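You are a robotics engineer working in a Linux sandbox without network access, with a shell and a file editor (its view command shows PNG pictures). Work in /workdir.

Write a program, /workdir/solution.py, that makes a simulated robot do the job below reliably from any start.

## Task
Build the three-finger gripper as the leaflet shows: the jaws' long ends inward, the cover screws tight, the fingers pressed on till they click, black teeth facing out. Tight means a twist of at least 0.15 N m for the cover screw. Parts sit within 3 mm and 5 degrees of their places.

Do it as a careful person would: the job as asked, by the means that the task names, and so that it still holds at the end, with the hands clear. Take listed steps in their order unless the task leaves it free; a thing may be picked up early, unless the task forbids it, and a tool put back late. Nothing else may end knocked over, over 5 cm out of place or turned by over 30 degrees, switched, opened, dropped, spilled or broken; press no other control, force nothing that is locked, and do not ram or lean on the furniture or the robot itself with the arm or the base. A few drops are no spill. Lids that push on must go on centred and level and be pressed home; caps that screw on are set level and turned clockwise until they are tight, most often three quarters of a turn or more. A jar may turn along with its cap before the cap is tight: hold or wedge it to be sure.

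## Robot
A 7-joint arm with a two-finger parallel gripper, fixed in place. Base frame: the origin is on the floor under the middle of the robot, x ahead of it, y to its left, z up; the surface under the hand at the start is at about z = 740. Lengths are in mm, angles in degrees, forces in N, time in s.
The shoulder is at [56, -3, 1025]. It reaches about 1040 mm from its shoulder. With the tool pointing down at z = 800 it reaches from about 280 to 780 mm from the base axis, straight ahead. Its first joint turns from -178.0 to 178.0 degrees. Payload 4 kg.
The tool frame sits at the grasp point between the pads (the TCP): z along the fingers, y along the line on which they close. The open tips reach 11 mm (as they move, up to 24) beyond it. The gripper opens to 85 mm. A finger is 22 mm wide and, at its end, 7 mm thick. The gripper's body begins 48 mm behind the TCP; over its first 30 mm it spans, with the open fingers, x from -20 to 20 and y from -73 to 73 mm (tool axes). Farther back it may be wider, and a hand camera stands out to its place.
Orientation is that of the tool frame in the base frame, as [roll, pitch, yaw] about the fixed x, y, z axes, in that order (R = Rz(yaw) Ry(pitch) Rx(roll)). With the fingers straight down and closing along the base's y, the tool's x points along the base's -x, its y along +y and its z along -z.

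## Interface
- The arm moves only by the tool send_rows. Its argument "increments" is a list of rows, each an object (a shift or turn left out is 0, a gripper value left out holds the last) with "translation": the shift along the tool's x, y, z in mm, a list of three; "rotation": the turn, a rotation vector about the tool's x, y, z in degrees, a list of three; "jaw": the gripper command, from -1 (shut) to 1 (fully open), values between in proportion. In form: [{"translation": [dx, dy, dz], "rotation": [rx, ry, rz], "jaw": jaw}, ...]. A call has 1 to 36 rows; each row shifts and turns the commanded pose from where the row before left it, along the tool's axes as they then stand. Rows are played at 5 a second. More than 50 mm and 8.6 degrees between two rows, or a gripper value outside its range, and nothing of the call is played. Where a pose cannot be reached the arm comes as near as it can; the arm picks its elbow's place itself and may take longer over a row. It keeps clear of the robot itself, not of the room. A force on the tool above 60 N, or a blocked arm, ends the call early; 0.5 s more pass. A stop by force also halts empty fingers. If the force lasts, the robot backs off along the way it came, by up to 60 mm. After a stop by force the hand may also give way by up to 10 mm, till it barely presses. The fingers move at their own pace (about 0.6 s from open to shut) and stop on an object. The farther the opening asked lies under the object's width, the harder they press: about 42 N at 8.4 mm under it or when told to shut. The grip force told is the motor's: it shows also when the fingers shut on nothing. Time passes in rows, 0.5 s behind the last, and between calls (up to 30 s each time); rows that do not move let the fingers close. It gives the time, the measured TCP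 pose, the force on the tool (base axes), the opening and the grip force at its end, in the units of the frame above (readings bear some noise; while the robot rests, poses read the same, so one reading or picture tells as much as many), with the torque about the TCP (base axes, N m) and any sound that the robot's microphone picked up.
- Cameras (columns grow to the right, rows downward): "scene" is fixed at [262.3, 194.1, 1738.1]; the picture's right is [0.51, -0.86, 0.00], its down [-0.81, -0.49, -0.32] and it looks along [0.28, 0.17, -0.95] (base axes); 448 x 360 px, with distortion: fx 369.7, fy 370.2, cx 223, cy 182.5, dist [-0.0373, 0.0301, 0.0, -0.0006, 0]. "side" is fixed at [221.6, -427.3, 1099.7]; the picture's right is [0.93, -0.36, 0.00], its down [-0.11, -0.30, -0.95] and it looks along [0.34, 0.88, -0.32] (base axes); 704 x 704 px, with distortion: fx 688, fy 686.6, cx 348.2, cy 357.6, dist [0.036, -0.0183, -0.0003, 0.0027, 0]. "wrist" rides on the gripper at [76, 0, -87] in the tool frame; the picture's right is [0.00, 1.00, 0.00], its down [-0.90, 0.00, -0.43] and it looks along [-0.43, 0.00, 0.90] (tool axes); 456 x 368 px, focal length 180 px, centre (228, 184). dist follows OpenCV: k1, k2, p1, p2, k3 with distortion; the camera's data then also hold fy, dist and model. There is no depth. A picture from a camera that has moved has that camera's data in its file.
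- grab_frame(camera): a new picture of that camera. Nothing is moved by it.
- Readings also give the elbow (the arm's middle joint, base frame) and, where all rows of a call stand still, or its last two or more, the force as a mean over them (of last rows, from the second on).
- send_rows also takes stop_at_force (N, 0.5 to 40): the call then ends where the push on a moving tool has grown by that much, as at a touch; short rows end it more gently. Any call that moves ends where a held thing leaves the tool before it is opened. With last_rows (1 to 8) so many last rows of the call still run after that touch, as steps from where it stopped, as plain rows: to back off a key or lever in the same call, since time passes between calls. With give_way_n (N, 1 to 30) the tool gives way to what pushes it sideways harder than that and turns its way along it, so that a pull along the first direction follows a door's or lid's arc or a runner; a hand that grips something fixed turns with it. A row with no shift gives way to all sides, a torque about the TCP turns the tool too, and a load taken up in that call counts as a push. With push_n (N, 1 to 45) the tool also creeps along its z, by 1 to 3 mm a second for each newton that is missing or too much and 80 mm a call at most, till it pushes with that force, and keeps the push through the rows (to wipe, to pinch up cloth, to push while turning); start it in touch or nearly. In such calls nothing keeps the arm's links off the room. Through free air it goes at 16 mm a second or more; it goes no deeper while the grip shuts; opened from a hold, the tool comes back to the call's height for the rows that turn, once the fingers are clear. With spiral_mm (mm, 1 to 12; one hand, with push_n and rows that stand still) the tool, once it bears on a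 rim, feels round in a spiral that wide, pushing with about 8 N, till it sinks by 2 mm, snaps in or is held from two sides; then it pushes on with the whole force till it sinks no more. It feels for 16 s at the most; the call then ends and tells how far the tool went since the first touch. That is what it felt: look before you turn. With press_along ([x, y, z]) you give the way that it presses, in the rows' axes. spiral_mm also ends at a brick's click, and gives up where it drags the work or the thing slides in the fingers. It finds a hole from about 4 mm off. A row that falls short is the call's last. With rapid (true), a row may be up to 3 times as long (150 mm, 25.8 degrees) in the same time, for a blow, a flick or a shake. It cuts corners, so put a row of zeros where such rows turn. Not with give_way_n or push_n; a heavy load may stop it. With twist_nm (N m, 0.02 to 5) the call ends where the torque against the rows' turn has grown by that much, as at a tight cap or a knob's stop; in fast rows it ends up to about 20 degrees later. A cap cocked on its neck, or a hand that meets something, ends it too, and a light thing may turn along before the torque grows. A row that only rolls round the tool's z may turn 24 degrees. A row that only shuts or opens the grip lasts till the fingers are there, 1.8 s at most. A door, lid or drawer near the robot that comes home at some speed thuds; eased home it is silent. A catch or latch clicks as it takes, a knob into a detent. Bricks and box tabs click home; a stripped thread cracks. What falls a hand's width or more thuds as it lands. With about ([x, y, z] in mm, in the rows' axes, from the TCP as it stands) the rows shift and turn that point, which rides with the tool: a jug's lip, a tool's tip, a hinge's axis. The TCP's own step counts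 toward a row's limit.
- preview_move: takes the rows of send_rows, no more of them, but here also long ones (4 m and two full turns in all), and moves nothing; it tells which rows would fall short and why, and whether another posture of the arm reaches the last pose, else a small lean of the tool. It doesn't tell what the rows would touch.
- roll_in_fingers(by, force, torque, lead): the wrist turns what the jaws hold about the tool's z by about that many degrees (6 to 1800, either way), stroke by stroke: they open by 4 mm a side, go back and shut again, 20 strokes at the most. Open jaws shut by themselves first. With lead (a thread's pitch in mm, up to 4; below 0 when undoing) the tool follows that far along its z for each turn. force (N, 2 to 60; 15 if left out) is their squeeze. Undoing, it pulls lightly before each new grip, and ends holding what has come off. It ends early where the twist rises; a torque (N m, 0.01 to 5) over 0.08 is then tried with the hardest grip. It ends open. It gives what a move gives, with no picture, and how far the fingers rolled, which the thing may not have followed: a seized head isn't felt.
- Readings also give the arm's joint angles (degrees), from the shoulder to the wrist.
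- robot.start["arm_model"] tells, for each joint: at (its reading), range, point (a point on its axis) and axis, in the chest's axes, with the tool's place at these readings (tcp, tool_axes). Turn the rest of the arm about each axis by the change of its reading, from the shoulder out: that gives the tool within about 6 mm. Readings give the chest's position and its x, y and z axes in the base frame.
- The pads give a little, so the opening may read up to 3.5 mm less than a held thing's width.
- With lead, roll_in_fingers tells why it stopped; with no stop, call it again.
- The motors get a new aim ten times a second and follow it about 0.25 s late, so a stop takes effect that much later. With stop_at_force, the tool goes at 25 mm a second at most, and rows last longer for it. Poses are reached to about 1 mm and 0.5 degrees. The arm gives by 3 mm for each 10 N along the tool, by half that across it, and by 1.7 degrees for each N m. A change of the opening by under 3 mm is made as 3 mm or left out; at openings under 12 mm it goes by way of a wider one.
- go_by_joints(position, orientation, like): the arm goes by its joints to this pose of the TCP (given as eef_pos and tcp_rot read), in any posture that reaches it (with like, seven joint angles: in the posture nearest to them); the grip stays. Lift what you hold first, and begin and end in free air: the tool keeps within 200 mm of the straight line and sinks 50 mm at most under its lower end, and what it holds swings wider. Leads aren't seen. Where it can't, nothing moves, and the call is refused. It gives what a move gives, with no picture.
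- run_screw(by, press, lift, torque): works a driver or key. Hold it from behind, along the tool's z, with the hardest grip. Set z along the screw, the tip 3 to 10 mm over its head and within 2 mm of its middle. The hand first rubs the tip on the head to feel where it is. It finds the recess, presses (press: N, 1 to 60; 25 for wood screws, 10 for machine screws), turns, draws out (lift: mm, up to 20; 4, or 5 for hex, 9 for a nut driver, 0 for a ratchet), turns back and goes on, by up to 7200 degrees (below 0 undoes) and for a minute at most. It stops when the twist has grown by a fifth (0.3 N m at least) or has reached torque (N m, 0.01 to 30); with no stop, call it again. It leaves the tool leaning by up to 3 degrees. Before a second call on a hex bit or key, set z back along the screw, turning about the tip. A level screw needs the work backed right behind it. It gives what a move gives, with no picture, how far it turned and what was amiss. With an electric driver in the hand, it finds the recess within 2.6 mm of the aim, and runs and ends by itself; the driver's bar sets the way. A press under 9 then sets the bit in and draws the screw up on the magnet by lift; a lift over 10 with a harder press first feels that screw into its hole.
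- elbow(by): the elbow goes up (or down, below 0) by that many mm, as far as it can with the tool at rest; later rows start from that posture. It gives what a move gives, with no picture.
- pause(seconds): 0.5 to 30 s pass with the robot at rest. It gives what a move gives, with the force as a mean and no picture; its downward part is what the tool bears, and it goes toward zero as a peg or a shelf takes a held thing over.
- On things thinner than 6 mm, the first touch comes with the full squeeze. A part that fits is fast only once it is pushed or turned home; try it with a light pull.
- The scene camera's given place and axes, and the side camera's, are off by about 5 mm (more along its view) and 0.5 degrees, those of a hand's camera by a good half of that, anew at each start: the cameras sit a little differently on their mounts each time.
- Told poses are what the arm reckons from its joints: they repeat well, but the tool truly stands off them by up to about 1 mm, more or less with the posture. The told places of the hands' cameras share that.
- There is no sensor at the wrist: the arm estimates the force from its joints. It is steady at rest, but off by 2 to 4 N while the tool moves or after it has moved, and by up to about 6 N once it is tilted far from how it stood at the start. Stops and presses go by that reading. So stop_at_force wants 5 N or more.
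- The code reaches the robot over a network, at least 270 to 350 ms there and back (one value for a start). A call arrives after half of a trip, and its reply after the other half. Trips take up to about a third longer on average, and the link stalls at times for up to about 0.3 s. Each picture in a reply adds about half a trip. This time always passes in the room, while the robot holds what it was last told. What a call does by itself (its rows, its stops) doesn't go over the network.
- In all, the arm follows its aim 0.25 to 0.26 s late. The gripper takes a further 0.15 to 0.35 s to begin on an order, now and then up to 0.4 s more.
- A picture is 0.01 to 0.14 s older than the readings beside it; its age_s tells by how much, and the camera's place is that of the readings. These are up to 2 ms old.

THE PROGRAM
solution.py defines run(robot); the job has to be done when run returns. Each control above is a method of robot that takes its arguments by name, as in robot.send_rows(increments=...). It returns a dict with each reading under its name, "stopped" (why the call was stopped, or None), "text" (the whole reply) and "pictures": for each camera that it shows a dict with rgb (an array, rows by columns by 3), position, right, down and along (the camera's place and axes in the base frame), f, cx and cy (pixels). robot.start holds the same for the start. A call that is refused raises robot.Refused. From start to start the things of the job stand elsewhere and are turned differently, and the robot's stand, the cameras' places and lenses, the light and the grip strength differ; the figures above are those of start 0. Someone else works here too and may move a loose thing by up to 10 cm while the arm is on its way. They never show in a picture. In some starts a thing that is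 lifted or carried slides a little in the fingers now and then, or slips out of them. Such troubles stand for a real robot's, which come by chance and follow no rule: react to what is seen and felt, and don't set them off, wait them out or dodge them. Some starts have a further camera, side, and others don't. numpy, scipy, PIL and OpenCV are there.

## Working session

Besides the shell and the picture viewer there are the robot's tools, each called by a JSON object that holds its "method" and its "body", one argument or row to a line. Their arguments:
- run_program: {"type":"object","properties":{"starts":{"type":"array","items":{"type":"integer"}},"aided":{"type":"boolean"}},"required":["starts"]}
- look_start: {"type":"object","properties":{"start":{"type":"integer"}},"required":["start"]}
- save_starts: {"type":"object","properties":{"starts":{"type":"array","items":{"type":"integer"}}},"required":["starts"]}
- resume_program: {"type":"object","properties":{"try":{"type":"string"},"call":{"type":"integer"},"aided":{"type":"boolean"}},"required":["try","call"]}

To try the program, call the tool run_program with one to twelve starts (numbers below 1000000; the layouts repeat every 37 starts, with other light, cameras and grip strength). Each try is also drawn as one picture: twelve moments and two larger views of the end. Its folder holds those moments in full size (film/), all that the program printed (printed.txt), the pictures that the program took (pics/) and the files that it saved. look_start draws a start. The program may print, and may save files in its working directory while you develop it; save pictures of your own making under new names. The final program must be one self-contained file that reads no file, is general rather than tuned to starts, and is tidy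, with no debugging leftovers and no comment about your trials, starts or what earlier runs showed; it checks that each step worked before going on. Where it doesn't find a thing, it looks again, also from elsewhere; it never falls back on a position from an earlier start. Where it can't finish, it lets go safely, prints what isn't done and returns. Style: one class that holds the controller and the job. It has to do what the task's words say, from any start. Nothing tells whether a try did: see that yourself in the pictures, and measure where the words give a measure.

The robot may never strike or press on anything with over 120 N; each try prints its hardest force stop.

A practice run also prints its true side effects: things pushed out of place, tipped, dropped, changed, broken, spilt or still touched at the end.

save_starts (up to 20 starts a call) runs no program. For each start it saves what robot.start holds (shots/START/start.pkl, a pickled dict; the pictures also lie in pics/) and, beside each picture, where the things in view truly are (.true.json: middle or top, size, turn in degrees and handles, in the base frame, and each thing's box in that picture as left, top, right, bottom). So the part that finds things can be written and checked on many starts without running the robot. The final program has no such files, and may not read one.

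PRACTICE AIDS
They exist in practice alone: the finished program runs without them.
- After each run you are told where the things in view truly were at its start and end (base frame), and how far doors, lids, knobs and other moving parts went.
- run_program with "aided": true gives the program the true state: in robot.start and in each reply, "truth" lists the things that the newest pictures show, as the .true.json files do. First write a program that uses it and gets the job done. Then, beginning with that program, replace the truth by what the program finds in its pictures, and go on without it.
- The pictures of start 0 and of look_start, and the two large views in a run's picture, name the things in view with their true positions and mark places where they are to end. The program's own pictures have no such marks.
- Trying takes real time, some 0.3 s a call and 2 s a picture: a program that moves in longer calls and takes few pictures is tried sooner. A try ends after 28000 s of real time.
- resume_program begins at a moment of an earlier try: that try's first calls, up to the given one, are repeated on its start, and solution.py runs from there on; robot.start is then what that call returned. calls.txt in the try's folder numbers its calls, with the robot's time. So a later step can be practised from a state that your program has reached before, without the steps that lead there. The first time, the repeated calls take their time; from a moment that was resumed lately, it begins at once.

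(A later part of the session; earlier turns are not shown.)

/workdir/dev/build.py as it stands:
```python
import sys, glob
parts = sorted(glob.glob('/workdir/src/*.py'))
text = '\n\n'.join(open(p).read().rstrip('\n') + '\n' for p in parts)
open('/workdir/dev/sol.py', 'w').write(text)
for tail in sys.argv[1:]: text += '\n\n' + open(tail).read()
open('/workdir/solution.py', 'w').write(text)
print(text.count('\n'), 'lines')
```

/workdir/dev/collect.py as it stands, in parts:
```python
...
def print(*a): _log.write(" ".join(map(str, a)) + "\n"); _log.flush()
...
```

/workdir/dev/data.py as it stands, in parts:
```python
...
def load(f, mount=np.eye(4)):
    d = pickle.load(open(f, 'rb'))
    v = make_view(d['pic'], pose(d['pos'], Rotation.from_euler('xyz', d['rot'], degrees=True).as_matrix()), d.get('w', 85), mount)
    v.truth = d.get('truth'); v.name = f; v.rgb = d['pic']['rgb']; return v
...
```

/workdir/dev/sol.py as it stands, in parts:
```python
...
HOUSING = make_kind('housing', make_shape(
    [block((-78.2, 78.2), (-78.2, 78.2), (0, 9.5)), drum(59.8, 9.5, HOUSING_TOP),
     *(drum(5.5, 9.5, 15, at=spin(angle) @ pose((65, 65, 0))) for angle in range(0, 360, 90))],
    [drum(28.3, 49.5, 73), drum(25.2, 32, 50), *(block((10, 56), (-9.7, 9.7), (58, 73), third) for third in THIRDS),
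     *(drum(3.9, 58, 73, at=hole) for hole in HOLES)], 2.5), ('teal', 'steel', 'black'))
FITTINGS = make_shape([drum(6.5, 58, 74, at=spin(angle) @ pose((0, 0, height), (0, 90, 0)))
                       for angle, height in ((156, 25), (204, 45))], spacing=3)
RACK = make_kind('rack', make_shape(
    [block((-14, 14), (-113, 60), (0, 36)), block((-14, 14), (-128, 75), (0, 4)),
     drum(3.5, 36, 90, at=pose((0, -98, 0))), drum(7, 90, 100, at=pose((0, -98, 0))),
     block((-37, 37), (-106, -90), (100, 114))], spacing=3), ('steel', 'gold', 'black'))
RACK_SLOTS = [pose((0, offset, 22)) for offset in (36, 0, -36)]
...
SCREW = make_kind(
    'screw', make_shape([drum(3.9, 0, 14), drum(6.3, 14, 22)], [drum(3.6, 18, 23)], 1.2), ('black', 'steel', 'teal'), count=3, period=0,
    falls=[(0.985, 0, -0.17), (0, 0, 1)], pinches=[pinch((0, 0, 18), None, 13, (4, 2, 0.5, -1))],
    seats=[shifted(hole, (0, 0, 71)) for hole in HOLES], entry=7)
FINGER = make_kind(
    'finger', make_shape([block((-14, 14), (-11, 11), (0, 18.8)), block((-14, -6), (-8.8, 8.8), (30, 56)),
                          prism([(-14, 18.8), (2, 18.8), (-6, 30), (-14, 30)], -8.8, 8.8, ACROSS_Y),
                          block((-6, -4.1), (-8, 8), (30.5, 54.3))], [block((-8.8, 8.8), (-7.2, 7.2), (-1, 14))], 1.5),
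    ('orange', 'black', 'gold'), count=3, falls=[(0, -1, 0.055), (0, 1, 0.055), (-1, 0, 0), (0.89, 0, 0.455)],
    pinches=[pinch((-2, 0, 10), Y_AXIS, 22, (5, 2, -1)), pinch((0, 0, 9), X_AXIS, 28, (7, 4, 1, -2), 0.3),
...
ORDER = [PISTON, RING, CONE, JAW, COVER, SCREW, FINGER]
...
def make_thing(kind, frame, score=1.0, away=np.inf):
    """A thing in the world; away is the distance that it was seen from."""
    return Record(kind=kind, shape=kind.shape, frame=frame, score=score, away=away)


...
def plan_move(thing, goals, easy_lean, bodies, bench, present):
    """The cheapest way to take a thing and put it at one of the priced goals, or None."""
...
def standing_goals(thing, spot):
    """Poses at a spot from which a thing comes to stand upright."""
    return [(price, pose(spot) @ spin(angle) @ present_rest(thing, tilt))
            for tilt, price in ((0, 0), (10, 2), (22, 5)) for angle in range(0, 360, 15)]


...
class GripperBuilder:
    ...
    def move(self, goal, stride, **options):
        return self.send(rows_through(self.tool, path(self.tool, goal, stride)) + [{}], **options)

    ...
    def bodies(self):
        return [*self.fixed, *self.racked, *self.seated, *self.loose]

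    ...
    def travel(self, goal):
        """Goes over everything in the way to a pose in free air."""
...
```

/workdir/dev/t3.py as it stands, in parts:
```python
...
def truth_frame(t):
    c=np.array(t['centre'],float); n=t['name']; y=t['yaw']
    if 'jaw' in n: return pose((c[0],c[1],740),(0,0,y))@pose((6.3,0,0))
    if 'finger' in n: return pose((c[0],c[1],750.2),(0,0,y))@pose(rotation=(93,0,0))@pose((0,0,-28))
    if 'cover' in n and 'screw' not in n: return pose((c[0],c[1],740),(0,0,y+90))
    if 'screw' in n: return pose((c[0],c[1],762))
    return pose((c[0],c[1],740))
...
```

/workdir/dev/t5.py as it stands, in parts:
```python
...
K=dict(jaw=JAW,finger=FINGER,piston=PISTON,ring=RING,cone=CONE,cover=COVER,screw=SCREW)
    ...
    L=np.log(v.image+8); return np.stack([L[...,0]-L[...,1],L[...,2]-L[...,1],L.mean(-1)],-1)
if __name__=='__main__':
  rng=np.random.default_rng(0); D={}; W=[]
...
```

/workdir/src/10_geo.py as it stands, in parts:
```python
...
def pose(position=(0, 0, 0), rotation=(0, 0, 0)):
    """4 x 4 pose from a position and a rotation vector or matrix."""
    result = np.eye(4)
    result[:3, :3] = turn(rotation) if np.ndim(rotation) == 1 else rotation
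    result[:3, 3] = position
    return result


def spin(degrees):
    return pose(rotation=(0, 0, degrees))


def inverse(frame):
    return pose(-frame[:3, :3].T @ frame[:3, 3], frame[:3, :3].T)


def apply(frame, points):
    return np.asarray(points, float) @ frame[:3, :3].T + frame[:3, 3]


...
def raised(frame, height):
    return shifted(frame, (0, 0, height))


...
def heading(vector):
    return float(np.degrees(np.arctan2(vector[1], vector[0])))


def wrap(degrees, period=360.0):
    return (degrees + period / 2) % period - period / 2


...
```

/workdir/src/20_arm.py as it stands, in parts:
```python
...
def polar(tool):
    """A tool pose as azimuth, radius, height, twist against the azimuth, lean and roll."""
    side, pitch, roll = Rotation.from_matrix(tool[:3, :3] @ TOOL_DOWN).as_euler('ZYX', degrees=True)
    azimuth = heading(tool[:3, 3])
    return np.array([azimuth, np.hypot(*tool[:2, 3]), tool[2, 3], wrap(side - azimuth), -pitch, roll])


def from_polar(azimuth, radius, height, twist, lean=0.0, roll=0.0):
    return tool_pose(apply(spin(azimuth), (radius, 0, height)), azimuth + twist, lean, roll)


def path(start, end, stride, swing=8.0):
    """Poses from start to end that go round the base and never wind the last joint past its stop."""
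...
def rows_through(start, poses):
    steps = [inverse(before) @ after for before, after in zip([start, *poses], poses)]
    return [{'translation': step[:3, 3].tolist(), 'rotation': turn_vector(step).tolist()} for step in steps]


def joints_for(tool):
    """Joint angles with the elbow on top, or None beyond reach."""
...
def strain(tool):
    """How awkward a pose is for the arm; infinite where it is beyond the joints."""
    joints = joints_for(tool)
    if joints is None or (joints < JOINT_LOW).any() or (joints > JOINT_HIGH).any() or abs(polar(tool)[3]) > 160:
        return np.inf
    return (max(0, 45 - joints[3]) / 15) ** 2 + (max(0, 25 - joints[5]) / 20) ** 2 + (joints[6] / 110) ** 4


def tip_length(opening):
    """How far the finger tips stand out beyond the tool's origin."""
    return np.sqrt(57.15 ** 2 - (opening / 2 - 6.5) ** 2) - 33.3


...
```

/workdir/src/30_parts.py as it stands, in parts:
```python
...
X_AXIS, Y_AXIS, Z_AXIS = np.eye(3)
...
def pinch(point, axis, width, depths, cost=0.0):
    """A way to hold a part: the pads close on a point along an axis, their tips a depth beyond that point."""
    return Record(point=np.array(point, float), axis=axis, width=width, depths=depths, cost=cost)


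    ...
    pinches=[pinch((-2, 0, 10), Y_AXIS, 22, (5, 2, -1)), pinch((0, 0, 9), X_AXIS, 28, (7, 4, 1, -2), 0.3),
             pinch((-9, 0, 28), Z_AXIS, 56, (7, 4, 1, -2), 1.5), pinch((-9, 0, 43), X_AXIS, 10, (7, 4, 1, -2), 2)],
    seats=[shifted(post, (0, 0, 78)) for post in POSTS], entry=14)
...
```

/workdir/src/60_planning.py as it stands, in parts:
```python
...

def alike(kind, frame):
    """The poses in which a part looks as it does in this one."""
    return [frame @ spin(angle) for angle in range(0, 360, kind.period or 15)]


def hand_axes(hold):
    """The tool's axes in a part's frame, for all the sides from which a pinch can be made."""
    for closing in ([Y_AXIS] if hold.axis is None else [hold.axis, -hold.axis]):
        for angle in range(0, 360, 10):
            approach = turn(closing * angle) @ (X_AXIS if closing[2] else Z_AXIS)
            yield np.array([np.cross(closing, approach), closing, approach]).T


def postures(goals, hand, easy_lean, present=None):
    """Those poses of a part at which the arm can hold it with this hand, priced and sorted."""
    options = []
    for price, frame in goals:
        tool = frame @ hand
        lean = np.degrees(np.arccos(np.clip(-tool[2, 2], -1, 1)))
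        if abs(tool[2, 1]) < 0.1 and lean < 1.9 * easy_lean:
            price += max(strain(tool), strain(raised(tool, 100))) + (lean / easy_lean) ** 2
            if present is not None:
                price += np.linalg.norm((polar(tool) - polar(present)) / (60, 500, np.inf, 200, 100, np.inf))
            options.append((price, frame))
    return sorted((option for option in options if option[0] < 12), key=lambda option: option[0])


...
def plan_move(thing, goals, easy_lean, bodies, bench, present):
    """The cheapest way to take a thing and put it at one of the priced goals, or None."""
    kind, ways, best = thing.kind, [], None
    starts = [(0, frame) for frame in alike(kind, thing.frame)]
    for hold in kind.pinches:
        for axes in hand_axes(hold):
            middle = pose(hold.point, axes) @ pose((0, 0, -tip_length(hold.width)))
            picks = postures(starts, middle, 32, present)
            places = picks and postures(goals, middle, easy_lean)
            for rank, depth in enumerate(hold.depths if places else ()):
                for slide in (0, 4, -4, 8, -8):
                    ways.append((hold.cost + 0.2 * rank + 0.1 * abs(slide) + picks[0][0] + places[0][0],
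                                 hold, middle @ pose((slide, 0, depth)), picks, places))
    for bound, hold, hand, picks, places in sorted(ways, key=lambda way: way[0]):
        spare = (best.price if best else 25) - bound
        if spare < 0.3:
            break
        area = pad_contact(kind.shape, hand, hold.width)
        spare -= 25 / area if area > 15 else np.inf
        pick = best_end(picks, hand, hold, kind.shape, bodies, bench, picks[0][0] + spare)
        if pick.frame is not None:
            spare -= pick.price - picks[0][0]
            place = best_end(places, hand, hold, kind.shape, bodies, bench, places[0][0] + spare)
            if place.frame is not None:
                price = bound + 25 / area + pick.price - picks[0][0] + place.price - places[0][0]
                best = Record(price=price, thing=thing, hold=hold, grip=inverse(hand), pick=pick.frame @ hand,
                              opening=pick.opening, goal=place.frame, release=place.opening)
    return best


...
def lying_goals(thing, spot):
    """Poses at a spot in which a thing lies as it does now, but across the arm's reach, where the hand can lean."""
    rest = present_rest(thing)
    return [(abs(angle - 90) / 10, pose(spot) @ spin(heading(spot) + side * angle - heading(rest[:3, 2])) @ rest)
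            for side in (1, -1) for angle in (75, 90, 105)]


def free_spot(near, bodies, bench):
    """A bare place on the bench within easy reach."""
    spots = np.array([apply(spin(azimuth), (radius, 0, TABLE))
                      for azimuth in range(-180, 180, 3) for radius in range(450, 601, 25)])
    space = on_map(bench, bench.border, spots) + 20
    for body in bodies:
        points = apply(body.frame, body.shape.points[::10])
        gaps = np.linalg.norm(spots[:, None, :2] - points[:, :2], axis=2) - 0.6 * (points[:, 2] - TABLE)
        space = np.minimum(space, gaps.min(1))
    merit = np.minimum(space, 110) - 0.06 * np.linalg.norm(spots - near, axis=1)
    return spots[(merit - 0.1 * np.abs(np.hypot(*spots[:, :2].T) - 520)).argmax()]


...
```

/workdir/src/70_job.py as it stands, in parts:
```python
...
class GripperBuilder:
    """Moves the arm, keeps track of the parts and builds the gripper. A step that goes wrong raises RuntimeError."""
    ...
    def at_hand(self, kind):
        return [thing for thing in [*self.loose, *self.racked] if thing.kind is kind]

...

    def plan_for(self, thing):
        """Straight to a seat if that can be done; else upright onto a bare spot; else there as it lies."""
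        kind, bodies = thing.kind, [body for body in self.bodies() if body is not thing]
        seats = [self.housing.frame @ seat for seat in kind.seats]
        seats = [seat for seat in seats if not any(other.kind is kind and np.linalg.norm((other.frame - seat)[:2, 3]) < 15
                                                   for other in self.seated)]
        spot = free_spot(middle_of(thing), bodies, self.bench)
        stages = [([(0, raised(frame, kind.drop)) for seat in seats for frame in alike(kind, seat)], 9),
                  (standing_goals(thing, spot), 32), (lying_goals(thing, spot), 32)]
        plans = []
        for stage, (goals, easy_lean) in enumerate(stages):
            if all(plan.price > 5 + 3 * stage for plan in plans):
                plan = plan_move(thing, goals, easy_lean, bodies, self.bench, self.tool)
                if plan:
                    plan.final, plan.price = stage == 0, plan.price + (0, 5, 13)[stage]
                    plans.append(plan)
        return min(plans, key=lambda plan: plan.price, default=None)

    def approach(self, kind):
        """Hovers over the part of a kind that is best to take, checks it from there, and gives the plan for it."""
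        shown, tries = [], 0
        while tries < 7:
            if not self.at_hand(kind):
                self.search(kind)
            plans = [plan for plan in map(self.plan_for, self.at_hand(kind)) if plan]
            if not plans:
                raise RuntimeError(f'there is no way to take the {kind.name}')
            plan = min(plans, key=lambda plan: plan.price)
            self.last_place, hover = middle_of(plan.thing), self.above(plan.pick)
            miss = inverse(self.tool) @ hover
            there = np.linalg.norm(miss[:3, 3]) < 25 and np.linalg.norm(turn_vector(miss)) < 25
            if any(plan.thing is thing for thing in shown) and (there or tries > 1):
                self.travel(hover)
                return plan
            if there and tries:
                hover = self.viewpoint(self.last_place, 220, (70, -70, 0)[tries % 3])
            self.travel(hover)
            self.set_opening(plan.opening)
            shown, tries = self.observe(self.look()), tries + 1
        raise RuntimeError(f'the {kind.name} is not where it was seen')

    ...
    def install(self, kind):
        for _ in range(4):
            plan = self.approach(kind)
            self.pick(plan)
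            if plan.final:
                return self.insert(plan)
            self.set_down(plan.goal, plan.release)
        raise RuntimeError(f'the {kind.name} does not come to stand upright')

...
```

```bash
cd /workdir && sed -i 's/def alike(kind, frame)/def look_alikes(kind, frame)/; s/in alike(kind/in look_alikes(kind/' src/60_planning.py src/70_job.py && python3 dev/build.py && ls shots | head -50 | tr '\n' ' ' && ls shots/0 shots/0/pics && cat > dev/p1.py <<'EOF'
from t5 import *
import json, time
from multiprocessing import Pool
def layout(n):
    T=[]
    for f in glob.glob(f'/workdir/shots/{n}/**/*.true.json',recursive=True):
        d=json.load(open(f)); d=d if isinstance(d,list) else d.get('things',d)
        for t in d:
            if not any(o['name']==t['name'] and np.linalg.norm(np.subtract(o['centre'],t['centre']))<3 for o in T): T.append(t)
    key=np.array([t for t in T if 'key' in t['name']][0]['centre']); sc=np.array([t['centre'] for t in T if 'screw' in t['name']]); far=sc[np.linalg.norm(sc-key,axis=1).argmax()]
    a=heading(far-key)-90; R=pose(key*(1,1,0)+(0,0,740),(0,0,a))@pose((0,98,0)); H=R@pose((-125,194,0))
    return T,H,R
def world(n):
    T,H,R=layout(n); g=GripperBuilder.__new__(GripperBuilder); g.housing=make_thing(HOUSING,H)
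    g.fixed=[g.housing,Record(shape=FITTINGS,frame=H),make_thing(RACK,R)]; g.racked=[make_thing(SCREW,R@s) for s in RACK_SLOTS]
    g.loose=[make_thing(K[t['name'].split()[-1]],truth_frame(t)) for t in T if t['name'].split()[-1] in K and 'screw' not in t['name']]
    g.seated=[]; g.held=None; g.opening=85; g.tool=from_polar(0,530,1000,0)
    s=np.arange(-700,701,5.); x,y=np.meshgrid(s,s); foot=max([180]+[apply(inverse(H)@t.frame,t.shape.corners)[:,0].max()+10 for t in g.loose if abs(apply(inverse(H),t.frame[:3,3])[1])<230])
    bare=(x>-275)&(abs(y)<560)&(x<350)&~((x>foot)&(abs(y)<200))
    sg=lambda m:5*(ndimage.distance_transform_edt(m)-ndimage.distance_transform_edt(~m))
    g.bench=Record(back=inverse(H),border=sg(bare),clutter=sg(bare|(x<0))); return g
def job(n):
    g=world(n); out=[]; t0=time.time(); worst=0
    for kind in ORDER:
        while g.at_hand(kind):
            t=time.time(); plans=[p for p in map(g.plan_for,g.at_hand(kind)) if p]; worst=max(worst,time.time()-t)
            if not plans: out.append(f'**NONE {kind.name} r{np.hypot(*g.at_hand(kind)[0].frame[:2,3]):.0f}**'); g.loose=[x for x in g.loose if x.kind is not kind]; g.racked=[x for x in g.racked if x.kind is not kind]; break
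            p=min(plans,key=lambda p:p.price); a,b=polar(p.pick),polar(p.goal@inverse(p.grip))
            if len(sys.argv)>2 or p.price>(5 if p.final else 15) or (not p.final and kind is not FINGER): out.append(f'{kind.name[:4]}{"" if p.final else ">"}[{p.price:.1f} w{p.hold.width}/{p.opening}/{p.release} r{a[1]:.0f} t{a[3]:.0f} l{a[4]:.0f}>t{b[3]:.0f} l{b[4]:.0f}]')
            g.loose=[x for x in g.loose if x is not p.thing]; g.racked=[x for x in g.racked if x is not p.thing]; g.tool=p.goal@inverse(p.grip)
            if p.final: g.seated.append(make_thing(kind,raised(p.goal,-kind.drop-7*(kind is SCREW))))
            else: g.loose.append(make_thing(kind,p.goal))
            if len(out)>30: return str(out)
    return f'{n}: {time.time()-t0:.0f}s worst {worst:.1f} '+' '.join(out)
if __name__=='__main__':
    for s in Pool(2).imap(job,eval(sys.argv[1])): print(s,flush=True)
EOF
cd dev && OMP_NUM_THREADS=1 python3 p1.py '[0,19]' v
```

```text
1308 lines
0 1 10 11 12 13 14 15 16 17 18 19 2 20 21 22 23 24 25 26 27 28 29 3 30 31 32 33 34 35 36 37 38 39 4 5 6 7 8 9 shots/0:
pics
start.pkl

shots/0/pics:
000_scene.json
000_scene.png
000_scene.true.json
000_side.json
000_side.png
000_side.true.json
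000_wrist.json
000_wrist.png
000_wrist.true.json
['pist[0.7 w14/26/26 r557 t-5 l-0>t2 l-0]', 'glan[2.1 w55/67/67 r643 t0 l-0>t2 l-0]', 'cone>[9.0 w38/50/50 r833 t5 l20>t42 l20]', 'cone[1.7 w38/50/50 r600 t42 l-0>t2 l-0]', 'jaw[0.6 w12/24/24 r511 t64 l-0>t35 l-0]', 'jaw[0.9 w12/24/24 r366 t-38 l-0>t-26 l-0]', 'jaw[1.5 w12/24/24 r633 t78 l-0>t-91 l-0]', 'cove>[8.4 w30/42/42 r837 t-15 l20>t-18 l20]', 'cove[1.1 w30/42/42 r596 t-18 l-0>t33 l-0]', 'scre[1.4 w13/25/25 r714 t34 l-0>t0 l-0]', 'scre[1.4 w13/25/25 r708 t6 l-0>t1 l-0]', 'scre[1.6 w13/25/25 r703 t54 l-0>t6 l-0]', 'fing>[14.7 w28/40/40 r734 t-73 l3>t88 l3]', 'fing>[14.0 w28/40/40 r500 t88 l-7>t88 l-7]', 'fing>[13.9 w28/40/40 r500 t88 l-7>t88 l-7]', 'fing>[13.9 w28/40/40 r500 t88 l-7>t88 l-7]', 'fing>[13.9 w28/40/40 r500 t88 l-7>t88 l-7]', 'fing>[13.9 w28/40/40 r500 t88 l-7>t88 l-7]', 'fing>[13.9 w28/40/40 r500 t88 l-7>t88 l-7]', 'fing>[13.9 w28/40/40 r500 t88 l-7>t88 l-7]', 'fing>[13.9 w28/40/40 r500 t88 l-7>t88 l-7]', 'fing>[13.9 w28/40/40 r500 t88 l-7>t88 l-7]', 'fing>[13.9 w28/40/40 r500 t88 l-7>t88 l-7]', 'fing>[13.9 w28/40/40 r500 t88 l-7>t88 l-7]', 'fing>[13.9 w28/40/40 r500 t88 l-7>t88 l-7]', 'fing>[13.9 w28/40/40 r500 t88 l-7>t88 l-7]', 'fing>[13.9 w28/40/40 r500 t88 l-7>t88 l-7]', 'fing>[13.9 w28/40/40 r500 t88 l-7>t88 l-7]', 'fing>[13.9 w28/40/40 r500 t88 l-7>t88 l-7]', 'fing>[13.9 w28/40/40 r500 t88 l-7>t88 l-7]', 'fing>[13.9 w28/40/40 r500 t88 l-7>t88 l-7]']
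['pist>[7.0 w14/26/26 r807 t0 l20>t-27 l20]', 'pist[0.4 w14/26/26 r525 t-27 l-0>t-4 l-0]', 'glan[2.2 w55/67/67 r463 t18 l-0>t-4 l-0]', 'cone[2.1 w38/50/50 r641 t-6 l-0>t-4 l-0]', 'jaw[0.5 w12/24/24 r457 t-35 l-0>t44 l-0]', 'jaw[0.5 w12/24/24 r476 t60 l-0>t-18 l-0]', 'jaw[4.3 w16/28/28 r756 t-67 l10>t7 l10]', 'cove>[9.7 w30/42/42 r853 t9 l20>t49 l20]', 'cove[1.1 w30/42/42 r522 t48 l-0>t41 l-0]', 'scre[1.4 w13/25/25 r701 t27 l-0>t8 l-0]', 'scre[1.4 w13/25/25 r700 t15 l-0>t9 l-0]', 'scre[1.7 w13/25/25 r701 t62 l-0>t15 l-0]', 'fing>[14.4 w28/40/40 r545 t63 l-3>t-92 l-3]', 'fing>[14.1 w28/40/40 r525 t-92 l-3>t-92 l-3]', 'fing>[14.1 w28/40/40 r525 t-92 l-3>t-92 l-3]', 'fing>[14.1 w28/40/40 r525 t-92 l-3>t-92 l-3]', 'fing>[14.1 w28/40/40 r525 t-92 l-3>t-92 l-3]', 'fing>[14.1 w28/40/40 r525 t-92 l-3>t-92 l-3]', 'fing>[14.1 w28/40/40 r525 t-92 l-3>t-92 l-3]', 'fing>[14.1 w28/40/40 r525 t-92 l-3>t-92 l-3]', 'fing>[14.1 w28/40/40 r525 t-92 l-3>t-92 l-3]', 'fing>[14.1 w28/40/40 r525 t-92 l-3>t-92 l-3]', 'fing>[14.1 w28/40/40 r525 t-92 l-3>t-92 l-3]', 'fing>[14.1 w28/40/40 r525 t-92 l-3>t-92 l-3]', 'fing>[14.1 w28/40/40 r525 t-92 l-3>t-92 l-3]', 'fing>[14.1 w28/40/40 r525 t-92 l-3>t-92 l-3]', 'fing>[14.1 w28/40/40 r525 t-92 l-3>t-92 l-3]', 'fing>[14.1 w28/40/40 r525 t-92 l-3>t-92 l-3]', 'fing>[14.1 w28/40/40 r525 t-92 l-3>t-92 l-3]', 'fing>[14.1 w28/40/40 r525 t-92 l-3>t-92 l-3]', 'fing>[14.1 w28/40/40 r525 t-92 l-3>t-92 l-3]']
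```

```bash
cd /workdir/dev && cat > p2.py <<'EOF'
from p1 import *
g=world(0); g.loose=[]
for r in (450,500,550,600):
  for yaw in (60,75,90,105,120):
    spot=apply(spin(-20),(r,0,740)); rest=FINGER.rests[1]
    th=make_thing(FINGER,pose(spot)@spin(heading(spot)+yaw-heading(rest[:3,2]))@rest)
    t=time.time(); p=plan_move(th,standing_goals(th,spot),32,g.bodies(),g.bench,None)
    if p is None: print(r,yaw,None); continue
    pl=p.goal@inverse(p.grip); print(r,yaw,round(p.price,1),p.hold.width,p.opening,p.release,polar(p.pick).round(),polar(pl).round(),round(strain(p.pick),1),round(strain(pl),1),joints_for(pl).round(),(inverse(p.grip)@pose((0,0,tip_length(28))))[:3,3].round(1),round(time.time()-t,1))
EOF
OMP_NUM_THREADS=1 python3 p2.py
```

```text
450 60 9.9 28 40 40 [-20. 449. 770.  60. -43.   0.] [ -18.  459.  765. -117.   50.    0.] 0.0 4.2 [   3.   62.    0.   85.   32.   77. -158.] [ 0.   1.5 10.3] 0.8
450 75 9.9 28 40 40 [-20. 450. 770.  75. -43.   0.] [ -18.  459.  765. -117.   50.    0.] 0.0 4.2 [   3.   62.    0.   85.   32.   77. -158.] [ 0.   1.5 10.3] 0.8
450 90 9.9 28 40 40 [-20. 450. 770.  90. -43.  -0.] [ -18.  459.  765. -117.   50.    0.] 0.0 4.2 [   3.   62.    0.   85.   32.   77. -158.] [ 0.   1.5 10.3] 0.9
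450 105 9.9 28 40 40 [-20. 450. 770. 105. -43.  -0.] [ -18.  459.  765. -117.   50.    0.] 0.0 4.2 [   3.   62.    0.   85.   32.   77. -158.] [ 0.   1.5 10.3] 0.7
450 120 9.9 28 40 40 [-20. 451. 770. 120. -43.   0.] [ -18.  459.  765. -117.   50.    0.] 0.0 4.2 [   3.   62.    0.   85.   32.   77. -158.] [ 0.   1.5 10.3] 0.5
500 60 9.3 28 40 40 [-20. 499. 770.  60. -43.   0.] [-22. 502. 765.  97.  50.   0.] 0.0 3.7 [-51.  61.   0.  85. -41.  73. 152.] [ 0.   1.5 10.3] 0.6
500 75 9.2 28 40 40 [ -20.  500.  767. -105.   53.    0.] [-20. 516. 768.   5. -40.   0.] 3.8 0.0 [-20.  69.   0.  53.   3.  97.   4.] [ 0.   1.3 10.5] 0.8
500 90 9.3 28 40 40 [-20. 500. 770.  90. -43.  -0.] [-22. 502. 765.  97.  50.   0.] 0.0 3.7 [-51.  61.   0.  85. -41.  73. 152.] [ 0.   1.5 10.3] 0.9
500 105 9.3 28 40 40 [-20. 500. 770. 105. -43.  -0.] [-22. 502. 765.  97.  50.   0.] 0.0 3.7 [-51.  61.   0.  85. -41.  73. 152.] [ 0.   1.5 10.3] 0.8
500 120 9.3 28 40 40 [-20. 501. 770. 120. -43.   0.] [-22. 502. 765.  97.  50.   0.] 0.0 3.7 [-51.  61.   0.  85. -41.  73. 152.] [ 0.   1.5 10.3] 0.6
550 60 8.8 28 40 40 [-20. 549. 770.  60. -43.   0.] [ -18.  554.  765. -102.   50.    0.] 0.0 3.1 [   3.   65.    0.   74.   41.   78. -146.] [ 0.   1.5 10.3] 0.6
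550 75 8.6 28 40 40 [ -20.  550.  767. -105.   53.    0.] [-19. 563. 768.  34. -40.   0.] 3.2 0.0 [-11.  72.   0.  46.  17.  99.  23.] [ 0.   1.3 10.5] 0.7
550 90 8.8 28 40 40 [-20. 550. 770.  90. -43.  -0.] [ -18.  554.  765. -102.   50.    0.] 0.0 3.1 [   3.   65.    0.   74.   41.   78. -146.] [ 0.   1.5 10.3] 0.8
550 105 8.8 28 40 40 [-20. 550. 770. 105. -43.  -0.] [ -18.  554.  765. -102.   50.    0.] 0.0 3.1 [   3.   65.    0.   74.   41.   78. -146.] [ 0.   1.5 10.3] 0.9
550 120 8.8 28 40 40 [-20. 551. 770. 120. -43.   0.] [ -18.  554.  765. -102.   50.    0.] 0.0 3.1 [   3.   65.    0.   74.   41.   78. -146.] [ 0.   1.5 10.3] 0.7
600 60 8.3 28 40 40 [-20. 599. 770.  60. -43.   0.] [ -18.  604.  765. -102.   50.    0.] 0.0 2.6 [   2.   70.    0.   61.   41.   83. -140.] [ 0.   1.5 10.3] 0.3
600 75 8.1 28 40 40 [ -20.  600.  767. -105.   53.    0.] [-19. 607. 768.  64. -40.   0.] 2.6 0.0 [-5. 69.  0. 53. 29. 87. 40.] [ 0.   1.3 10.5] 0.6
600 90 8.3 28 40 40 [-20. 600. 770.  90. -43.  -0.] [ -18.  604.  765. -102.   50.    0.] 0.0 2.6 [   2.   70.    0.   61.   41.   83. -140.] [ 0.   1.5 10.3] 0.7
600 105 8.3 28 40 40 [-20. 600. 770. 105. -43.  -0.] [ -18.  604.  765. -102.   50.    0.] 0.0 2.6 [   2.   70.    0.   61.   41.   83. -140.] [ 0.   1.5 10.3] 0.7
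600 120 8.3 28 40 40 [-20. 601. 770. 120. -43.   0.] [ -18.  604.  765. -102.   50.    0.] 0.0 2.6 [   2.   70.    0.   61.   41.   83. -140.] [ 0.   1.5 10.3] 0.7
```

```bash
cd /workdir && python3 - <<'EOF'
p='/workdir/src/70_job.py'; s=open(p).read()
s=s.replace("def plan_for(self, thing):","def plan_for(self, thing, moves):")
s=s.replace("""        stages = [([(0, raised(frame, kind.drop)) for seat in seats for frame in look_alikes(kind, seat)], 9),
                  (standing_goals(thing, spot), 32), (lying_goals(thing, spot), 32)]
        plans = []
        for stage, (goals, easy_lean) in enumerate(stages):
            if all(plan.price > 5 + 3 * stage for plan in plans):
                plan = plan_move(thing, goals, easy_lean, bodies, self.bench, self.tool)
                if plan:
                    plan.final, plan.price = stage == 0, plan.price + (0, 5, 13)[stage]
                    plans.append(plan)
""","""        stages = [([(0, raised(frame, kind.drop)) for seat in seats for frame in look_alikes(kind, seat)], 9, 0),
                  (standing_goals(thing, spot), 32, 5 + moves), (lying_goals(thing, spot), 32, 16 + 6 * moves)]
        plans = []
        for goals, easy_lean, detour in stages:
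            if all(plan.price > detour + 1 for plan in plans):
                plan = plan_move(thing, goals, easy_lean, bodies, self.bench, self.tool)
                if plan:
                    plan.final, plan.price = not detour, plan.price + detour
                    plans.append(plan)
""")
s=s.replace("def approach(self, kind):","def approach(self, kind, moves):")
s=s.replace("plans = [plan for plan in map(self.plan_for, self.at_hand(kind)) if plan]","plans = list(filter(None, (self.plan_for(thing, moves) for thing in self.at_hand(kind))))")
s=s.replace("""        for _ in range(4):
            plan = self.approach(kind)""","""        for moves in range(5):
            plan = self.approach(kind, moves)""")
open(p,'w').write(s)
p='/workdir/src/60_planning.py'; s=open(p).read()
s=s.replace("range(450, 601, 25)","range(450, 651, 25)").replace("0.1 * np.abs(np.hypot(*spots[:, :2].T) - 520)","0.12 * np.abs(np.hypot(*spots[:, :2].T) - 560)")
open(p,'w').write(s)
p='/workdir/dev/p1.py'; s=open(p).read()
s=s.replace("        while g.at_hand(kind):","        moves=0\n        while g.at_hand(kind):").replace("map(g.plan_for,g.at_hand(kind))","(g.plan_for(x,moves) for x in g.at_hand(kind))").replace("            if p.final: g.seated","            moves=0 if p.final else moves+1\n            if p.final: g.seated").replace("(5 if p.final else 15)","(4 if p.final else 15.5)")
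open(p,'w').write(s)
EOF
python3 dev/build.py && cd dev && time OMP_NUM_THREADS=1 python3 p1.py 'range(37)'
```

```text
1308 lines
0: 26s worst 4.0 cone>[9.0 w38/50/50 r833 t5 l20>t42 l20] cove>[8.4 w30/42/42 r837 t-15 l20>t-18 l20] fing>[17.7 w28/40/40 r734 t-73 l3>t88 l3] fing>[15.9 w28/40/40 r500 t90 l53>t6 l-40] fing>[19.7 w56/68/68 r807 t-8 l20>t1 l20] fing>[21.0 w56/68/68 r619 t-111 l-20>t1 l-20] fing>[15.9 w28/40/40 r500 t-90 l-43>t-101 l50]multiprocessing.pool.RemoteTraceback: 
"""
Traceback (most recent call last):
  File "/workdir/dev/p1.py", line 23, in job
    g=world(n); out=[]; t0=time.time(); worst=0
  File "/workdir/dev/p1.py", line 14, in world
    T,H,R=layout(n); g=GripperBuilder.__new__(GripperBuilder); g.housing=make_thing(HOUSING,H)
          ~~~~~~^^^
  File "/workdir/dev/p1.py", line 10, in layout
    key=np.array([t for t in T if 'key' in t['name']][0]['centre']); sc=np.array([t['centre'] for t in T if 'screw' in t['name']]); far=sc[np.linalg.norm(sc-key,axis=1).argmax()]
                 ~~~~~~~~~~~~~~~~~~~~~~~~~~~~~~~~~~~~^^^
IndexError: list index out of range
"""

The above exception was the direct cause of the following exception:

Traceback (most recent call last):
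  File "/workdir/dev/p1.py", line 38, in <module>
    for s in Pool(2).imap(job,eval(sys.argv[1])): print(s,flush=True)
             ~~~~~~~~~~~~^^^^^^^^^^^^^^^^^^^^^^^
IndexError: list index out of range

real	0m26.773s
user	0m52.297s
sys	0m0.266s
```

```bash
cd /workdir/dev && python3 - <<'EOF'
p='p1.py'; s=open(p).read()
a=s.index("    key=np.array("); b=s.index("    return T,H,R")
s=s[:a]+"""    sc=np.array([t['centre'] for t in T if 'screw' in t['name']]); m=sc.mean(0); d=sc[0]-sc[-1]
    a=heading(d)-90; a=a if abs(wrap(a-heading(m)))<90 else a+180
    R=pose(m*(1,1,0)+(0,0,740),(0,0,a)); H=R@pose((-125,194,0))
    assert len(sc)==3
"""+s[b:]
s=s.replace("    g=world(n); out=[]","    try: g=world(n)\n    except Exception as e: return f'{n}: skip'\n    out=[]").replace("(4 if p.final else 15.5)","(4.5 if p.final else 16.5)")
open(p,'w').write(s)
EOF
time OMP_NUM_THREADS=1 python3 p1.py 'range(1,37)'
```

```text
1: 21s worst 3.0 jaw[7.0 w12/24/24 r816 t27 l10>t106 l10] cove>[7.8 w30/42/42 r808 t30 l20>t39 l20] fing>[17.7 w28/40/40 r496 t19 l-3>t-92 l-3] fing>[18.3 w56/68/68 r693 t14 l-0>t-0 l-0]
2: 17s worst 3.6 glan[4.5 w55/67/67 r764 t8 l10>t5 l10]
3: 12s worst 1.8 jaw>[6.6 w16/28/28 r641 t-18 l-0>t-2 l-0] cove>[7.8 w30/42/42 r821 t19 l20>t-33 l20] fing>[17.3 w10/18/22 r534 t15 l23>t115 l-60] fing>[17.9 w28/40/40 r730 t10 l7>t-92 l7]
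4: 14s worst 3.3 
5: 14s worst 2.3 
6: 15s worst 2.3 glan[5.4 w55/67/67 r786 t5 l10>t2 l10] cove>[13.8 w30/42/42 r836 t-56 l40>t88 l40] fing>[17.1 w28/40/40 r480 t-2 l-7>t88 l-7] fing>[17.6 w28/40/40 r698 t-68 l7>t92 l7]
7: 13s worst 2.0 cove>[9.9 w30/42/42 r830 t-41 l30>t-42 l30] fing>[19.6 w56/68/68 r776 t5 l10>t-0 l10] fing>[21.8 w56/68/68 r851 t-13 l20>t1 l20]
8: 12s worst 1.9 fing>[16.7 w10/22/22 r488 t26 l13>t122 l-58] fing[4.5 w10/22/22 r499 t-55 l-22>t-108 l-0]
9: 13s worst 2.5 cove[4.8 w30/42/38 r796 t-20 l10>t41 l10] fing[4.5 w10/22/22 r574 t-56 l-22>t-108 l-0]
10: 14s worst 3.0 
11: 12s worst 1.7 jaw>[7.6 w12/24/24 r827 t-1 l20>t30 l20] fing>[17.0 w28/40/40 r662 t-45 l-3>t92 l-3]
12: 16s worst 2.7 fing>[17.5 w28/33/40 r699 t75 l-23>t-96 l60]
13: 17s worst 2.8 fing>[16.5 w10/22/22 r515 t20 l13>t123 l-58] fing>[17.9 w28/40/40 r726 t79 l-3>t-92 l-3] fing>[18.7 w28/40/40 r701 t-43 l7>t-92 l7]
14: 10s worst 1.3 fing>[17.5 w28/40/40 r706 t-50 l-3>t-92 l-3] **NONE finger r808**
15: 15s worst 2.2 jaw>[8.1 w16/28/28 r773 t-19 l20>t-37 l20] **NONE cover r874** fing>[18.1 w28/40/40 r640 t-22 l7>t-92 l7]
16: 19s worst 3.8 cone[7.5 w38/50/46 r822 t2 l10>t2 l10] cove[4.6 w30/42/38 r798 t-14 l10>t33 l10]
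17: 15s worst 3.2 glan[5.1 w55/67/67 r799 t-3 l10>t-4 l10] cove>[10.9 w30/42/42 r842 t48 l30>t64 l30] fing>[17.1 w28/40/40 r551 t45 l-3>t-92 l-3] fing>[18.8 w28/40/40 r768 t62 l7>t-92 l7]
18: 10s worst 1.9 cove[5.1 w30/42/38 r804 t11 l10>t41 l10] fing>[17.7 w28/40/40 r731 t12 l7>t-92 l7]
19: 14s worst 1.8 pist>[7.0 w14/26/26 r807 t0 l20>t-27 l20] cove>[9.3 w30/42/42 r853 t9 l20>t-27 l20] fing>[18.7 w56/68/68 r587 t-90 l-0>t-0 l-0]
20: 12s worst 1.7 pist>[6.8 w14/26/26 r805 t8 l20>t27 l20] cove>[7.7 w30/42/42 r822 t4 l20>t-27 l20] fing>[16.5 w28/40/40 r528 t-10 l-23>t111 l60] fing>[18.9 w56/68/68 r750 t-27 l10>t0 l10]
21: 16s worst 3.0 glan[5.7 w55/67/67 r725 t141 l-0>t5 l-0] cove>[7.8 w30/42/42 r821 t19 l20>t-33 l20] fing>[17.8 w28/36/40 r622 t45 l7>t-92 l7]
22: 14s worst 2.9 
23: 14s worst 3.1 cove[4.8 w30/42/38 r797 t-29 l10>t50 l10] fing>[17.8 w28/40/40 r716 t6 l7>t92 l7]
24: 16s worst 2.5 jaw[4.7 w12/24/24 r758 t99 l-10>t48 l-10] fing>[17.3 w28/40/40 r457 t-38 l-7>t-88 l-7] fing>[18.3 w10/15/22 r548 t9 l23>t-124 l-60]
25: 21s worst 3.5 fing>[17.7 w28/40/40 r611 t-90 l-7>t-88 l-7]
26: 15s worst 2.5 cone[4.6 w38/50/46 r789 t8 l10>t-4 l10] fing>[17.2 w28/40/40 r493 t10 l23>t-40 l-48] fing>[18.4 w28/40/40 r636 t-30 l7>t-92 l7]
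27: 17s worst 3.0 cone[6.2 w38/50/46 r809 t10 l10>t5 l10] fing>[16.9 w28/40/40 r575 t-36 l-7>t-88 l-7]
28: 15s worst 2.1 cove[6.7 w30/42/38 r787 t-57 l10>t41 l10] fing>[17.4 w28/40/40 r397 t-12 l-7>t-88 l-7] fing>[23.5 w56/68/68 r745 t-3 l20>t1 l20]
29: 14s worst 2.3 
30: 10s worst 1.4 fing>[18.2 w28/36/40 r736 t-63 l7>t92 l7]
31: 15s worst 2.1 fing>[19.3 w56/64/68 r719 t30 l-0>t0 l-0] fing>[22.9 w10/22/22 r755 t-14 l27>t89 l27]
32: 15s worst 3.2 cove>[7.6 w30/42/42 r813 t-10 l20>t-30 l20]
33: 12s worst 1.7 glan[4.8 w55/67/67 r782 t4 l10>t5 l10] jaw[5.3 w12/24/24 r758 t93 l-0>t53 l-0] fing>[17.0 w28/40/40 r701 t67 l-23>t-110 l60] fing>[18.5 w28/40/40 r721 t-23 l7>t-93 l7]
34: 17s worst 2.6 glan>[8.6 w55/67/67 r805 t3 l20>t-21 l20] cone>[10.6 w38/50/50 r881 t1 l30>t39 l30] jaw>[8.1 w12/20/24 r823 t47 l20>t30 l20] fing>[17.1 w28/40/40 r413 t-43 l-7>t88 l-7]
35: 14s worst 2.6 cove>[10.9 w30/42/42 r878 t-22 l30>t61 l30] **NONE finger r805**
36: 11s worst 1.8 jaw>[6.9 w16/28/28 r763 t2 l10>t1 l10] fing>[16.8 w10/22/22 r490 t-31 l13>t123 l-58] fing[4.7 w10/22/22 r549 t-55 l-22>t-112 l-0]
real	4m24.212s
user	8m36.555s
sys	0m1.548s
```

```bash
cd /workdir && python3 - <<'EOF'
p='/workdir/src/60_planning.py'; s=open(p).read()
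s=s.replace("""        if abs(tool[2, 1]) < 0.1 and lean < 1.9 * easy_lean:
            price += max(strain(tool), strain(raised(tool, 100))) + (lean / easy_lean) ** 2
""","""        if abs(tool[2, 1]) < 0.23 and lean < 1.9 * easy_lean:
            price += max(strain(tool), strain(raised(tool, 80))) + (lean / easy_lean) ** 2 + (tool[2, 1] / 0.15) ** 2
""")
s=s.replace("""    starts = [(0, frame) for frame in look_alikes(kind, thing.frame)]
    for hold in kind.pinches:
        for axes in hand_axes(hold):
            middle = pose(hold.point, axes) @ pose((0, 0, -tip_length(hold.width)))
            picks = postures(starts, middle, 32, present)
""","""    for hold in kind.pinches:
        for axes in hand_axes(hold):
            pivot = pose(hold.point, axes)
            middle = pivot @ pose((0, 0, -tip_length(hold.width)))
            starts = [(0.3 * abs(roll), frame @ pivot @ pose(rotation=(roll, 0, 0)) @ inverse(pivot))
                      for frame in look_alikes(kind, thing.frame) for roll in ((0,) if hold.axis is None else (0, 9, -9))]
            picks = postures(starts, middle, 32, present)
""")
open(p,'w').write(s)
p='/workdir/src/30_parts.py'; s=open(p).read()
s=s.replace("pinch((-9, 0, 43), X_AXIS, 10, (7, 4, 1, -2), 2)","pinch((-9, 0, 43), X_AXIS, 10, (7, 4, 1, -2), 6)")
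open(p,'w').write(s)
EOF
cat > dev/reach.py <<'EOF'
def run(robot):
    g = GripperBuilder(robot)
    g.travel(from_polar(0, 600, 950, 0, 10))
    for z in (765, 860):
        for tw, le in ((0, 0), (90, 0), (0, 10), (0, 20), (0, 30)):
            poses = path(g.tool, from_polar(0, 700, z, tw, le), 400, 60)
            n = len(poses); rs = list(range(710, 980, 10)); poses += [from_polar(0, r, z, tw, le) for r in rs]
            r = robot.preview_move(increments=rows_through(g.tool, poses))
            mine = max(r_ for r_ in [0] + rs if r_ == 0 or np.isfinite(strain(from_polar(0, r_, z, tw, le))))
            print(z, tw, le, 'n', n, 'mine', mine, str(r.get('would fall short'))[:150])
    for r in (740, 760, 775):
        g.move(from_polar(0, r, 900, 0, 0), 20); print(r, polar(g.tool).round(1), g.reply['joint angles'], g.reply['stopped'], joints_for(from_polar(0, r, 900, 0, 0)))
    print(list(g.reply))
EOF
python3 dev/build.py dev/reach.py && cd dev && OMP_NUM_THREADS=1 python3 p1.py '[14,15,35,36]'
```

```text
1325 lines
14: 15s worst 1.9 fing>[17.5 w28/40/40 r706 t-50 l-3>t-92 l-3] fing>[23.3 w28/40/40 r805 t104 l-17>t87 l-17]
15: 20s worst 3.1 jaw[7.7 w12/20/24 r775 t71 l-0>t-22 l-0] **NONE cover r874** fing>[18.4 w28/40/40 r640 t-22 l7>t-92 l7]
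35: 22s worst 3.9 cove>[10.7 w30/42/42 r878 t-22 l30>t61 l30] fing[7.5 w10/22/22 r574 t-56 l-22>t8 l-0] fing>[25.1 w28/36/40 r802 t-17 l3>t-87 l3]
36: 19s worst 3.4 jaw[5.5 w12/24/24 r768 t-88 l-0>t93 l-0] fing[7.5 w10/22/22 r565 t51 l-22>t3 l-0] fing>[17.3 w28/40/40 r521 t-28 l-7>t-88 l-7]
```

{"method": "run_program", "body": {
  "starts": [1]
}}

```text
start 1: the program ran to its end; ended at 19 s after 15 calls; force stops 0; side effects: none; picture: runs/015_start1/film.png
truly, at the start (base frame, mm): gripper piston middle [416.0, 384.0, 772.0], turned 8.0 degrees; bronze gland ring middle [404.0, 157.0, 744.0], turned 166.0 degrees; wedge cone middle [552.0, 338.0, 747.0], turned 170.0 degrees; gripper cover middle [668.0, 466.0, 750.0], turned -85.0 degrees; base jaw middle [797.0, -142.0, 757.0], turned 17.0 degrees; base jaw middle [601.0, -189.0, 757.0], turned -180.0 degrees; base jaw middle [437.0, 72.0, 757.0], turned -71.0 degrees; gripper finger middle [513.0, 11.0, 750.0], turned 110.0 degrees; cover screw middle [700.0, -58.0, 773.0], turned -90.0 degrees; gripper finger middle [689.0, 36.0, 750.0], turned -79.0 degrees; cover screw middle [700.0, -94.0, 773.0], turned -90.0 degrees; gripper finger middle [666.0, 158.0, 750.0], turned -152.0 degrees; cover screw middle [700.0, -130.0, 773.0], turned -90.0 degrees
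truly, at the end (base frame, mm): gripper piston middle [416.0, 384.0, 772.0], turned 8.0 degrees; bronze gland ring middle [404.0, 157.0, 744.0], turned 166.0 degrees; wedge cone middle [552.0, 338.0, 747.0], turned 170.0 degrees; gripper cover middle [668.0, 466.0, 750.0], turned -85.0 degrees; base jaw middle [797.0, -142.0, 757.0], turned 17.0 degrees; base jaw middle [601.0, -189.0, 757.0], turned -180.0 degrees; base jaw middle [437.0, 72.0, 757.0], turned -71.0 degrees; gripper finger middle [513.0, 11.0, 750.0], turned 110.0 degrees; cover screw middle [700.0, -58.0, 773.0], turned -90.0 degrees; gripper finger middle [689.0, 36.0, 750.0], turned -79.0 degrees; cover screw middle [700.0, -94.0, 773.0], turned -90.0 degrees; gripper finger middle [666.0, 158.0, 750.0], turned -152.0 degrees; cover screw middle [700.0, -130.0, 773.0], turned -90.0 degrees; gripper leaflet middle [908.0, 113.0, 873.0], turned -86.0 degrees; yellow t-handle hex key middle [700.0, -192.0, 800.0], turned 180.0 degrees
765 0 0 n 1 mine 780 row 11, 12, 13, 14, 15, 16, 17, 18, 19, 20, 21, 22, 23, 24, 25, 26, 27, 28 (row 11: joint 4 at its end (1 is at the shoulder); short by 6.0 mm and 0.0
765 90 0 n 2 mine 780 row 12, 13, 14, 15, 16, 17, 18, 19, 20, 21, 22, 23, 24, 25, 26, 27, 28, 29 (row 12: joint 4 at its end (1 is at the shoulder); short by 6.0 mm and 0.0
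765 0 10 n 1 mine 840 row 17, 18, 19, 20, 21, 22, 23, 24, 25, 26, 27, 28 (row 17: joint 4 at its end (1 is at the shoulder); short by 11.0 mm and 0.0 degrees; no clear post
765 0 20 n 1 mine 890 row 22, 23, 24, 25, 26, 27, 28 (row 22: joint 4 at its end (1 is at the shoulder); short by 9.0 mm and 0.0 degrees; no clear posture reaches the last 
765 0 30 n 1 mine 940 row 27, 28 (row 27: joint 4 at its end (1 is at the shoulder); short by 11.0 mm and 0.0 degrees; no clear posture reaches the last pose from here; it 
860 0 0 n 1 mine 770 row 10, 11, 12, 13, 14, 15, 16, 17, 18, 19, 20, 21, 22, 23, 24, 25, 26, 27, 28 (row 10: joint 4 at its end (1 is at the shoulder); short by 9.0 mm and
860 90 0 n 2 mine 770 row 11, 12, 13, 14, 15, 16, 17, 18, 19, 20, 21, 22, 23, 24, 25, 26, 27, 28, 29 (row 11: joint 4 at its end (1 is at the shoulder); short by 9.0 mm and
860 0 10 n 1 mine 820 row 16, 17, 18, 19, 20, 21, 22, 23, 24, 25, 26, 27, 28 (row 16: joint 4 at its end (1 is at the shoulder); short by 12.0 mm and 0.0 degrees; no clear 
860 0 20 n 1 mine 880 row 21, 22, 23, 24, 25, 26, 27, 28 (row 21: joint 4 at its end (1 is at the shoulder); short by 10.0 mm and 0.0 degrees; no clear posture reaches the 
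860 0 30 n 1 mine 930 row 26, 27, 28 (row 26: joint 4 at its end (1 is at the shoulder); short by 8.0 mm and 0.0 degrees; no clear posture reaches the last pose from here; 
740 [-0.000e+00  7.400e+02  8.992e+02 -1.000e-01 -0.000e+00 -1.000e-01] [5.4, 60.9, 21.4, 34.1, -18.5, 86.9, 6.3] None [ 0.         60.56084102  0.         33.43885747 -0.         86.00030151
 -0.        ]
760 [-0.000e+00  7.603e+02  8.999e+02 -1.000e-01  1.000e-01 -1.000e-01] [3.3, 66.6, 21.0, 20.8, -19.2, 93.8, 4.0] None [ 0.         66.60480408  0.         20.14629035 -0.         93.24890557
 -0.        ]
775 [0.000e+00 7.729e+02 8.994e+02 3.000e-01 2.000e-01 2.000e-01] [0.5, 74.2, 29.2, 2.3, -29.1, 103.6, 0.9] None None
['stopped', 'text', 't', 'eef_pos', 'tcp_rot', 'ft_force', 'wrist_torque', 'grip_width', 'gripper_force', 'joint angles', 'elbow', "joints allow a turn about the tool's z of", 'chest position', 'chest axes', 'pictures']
```

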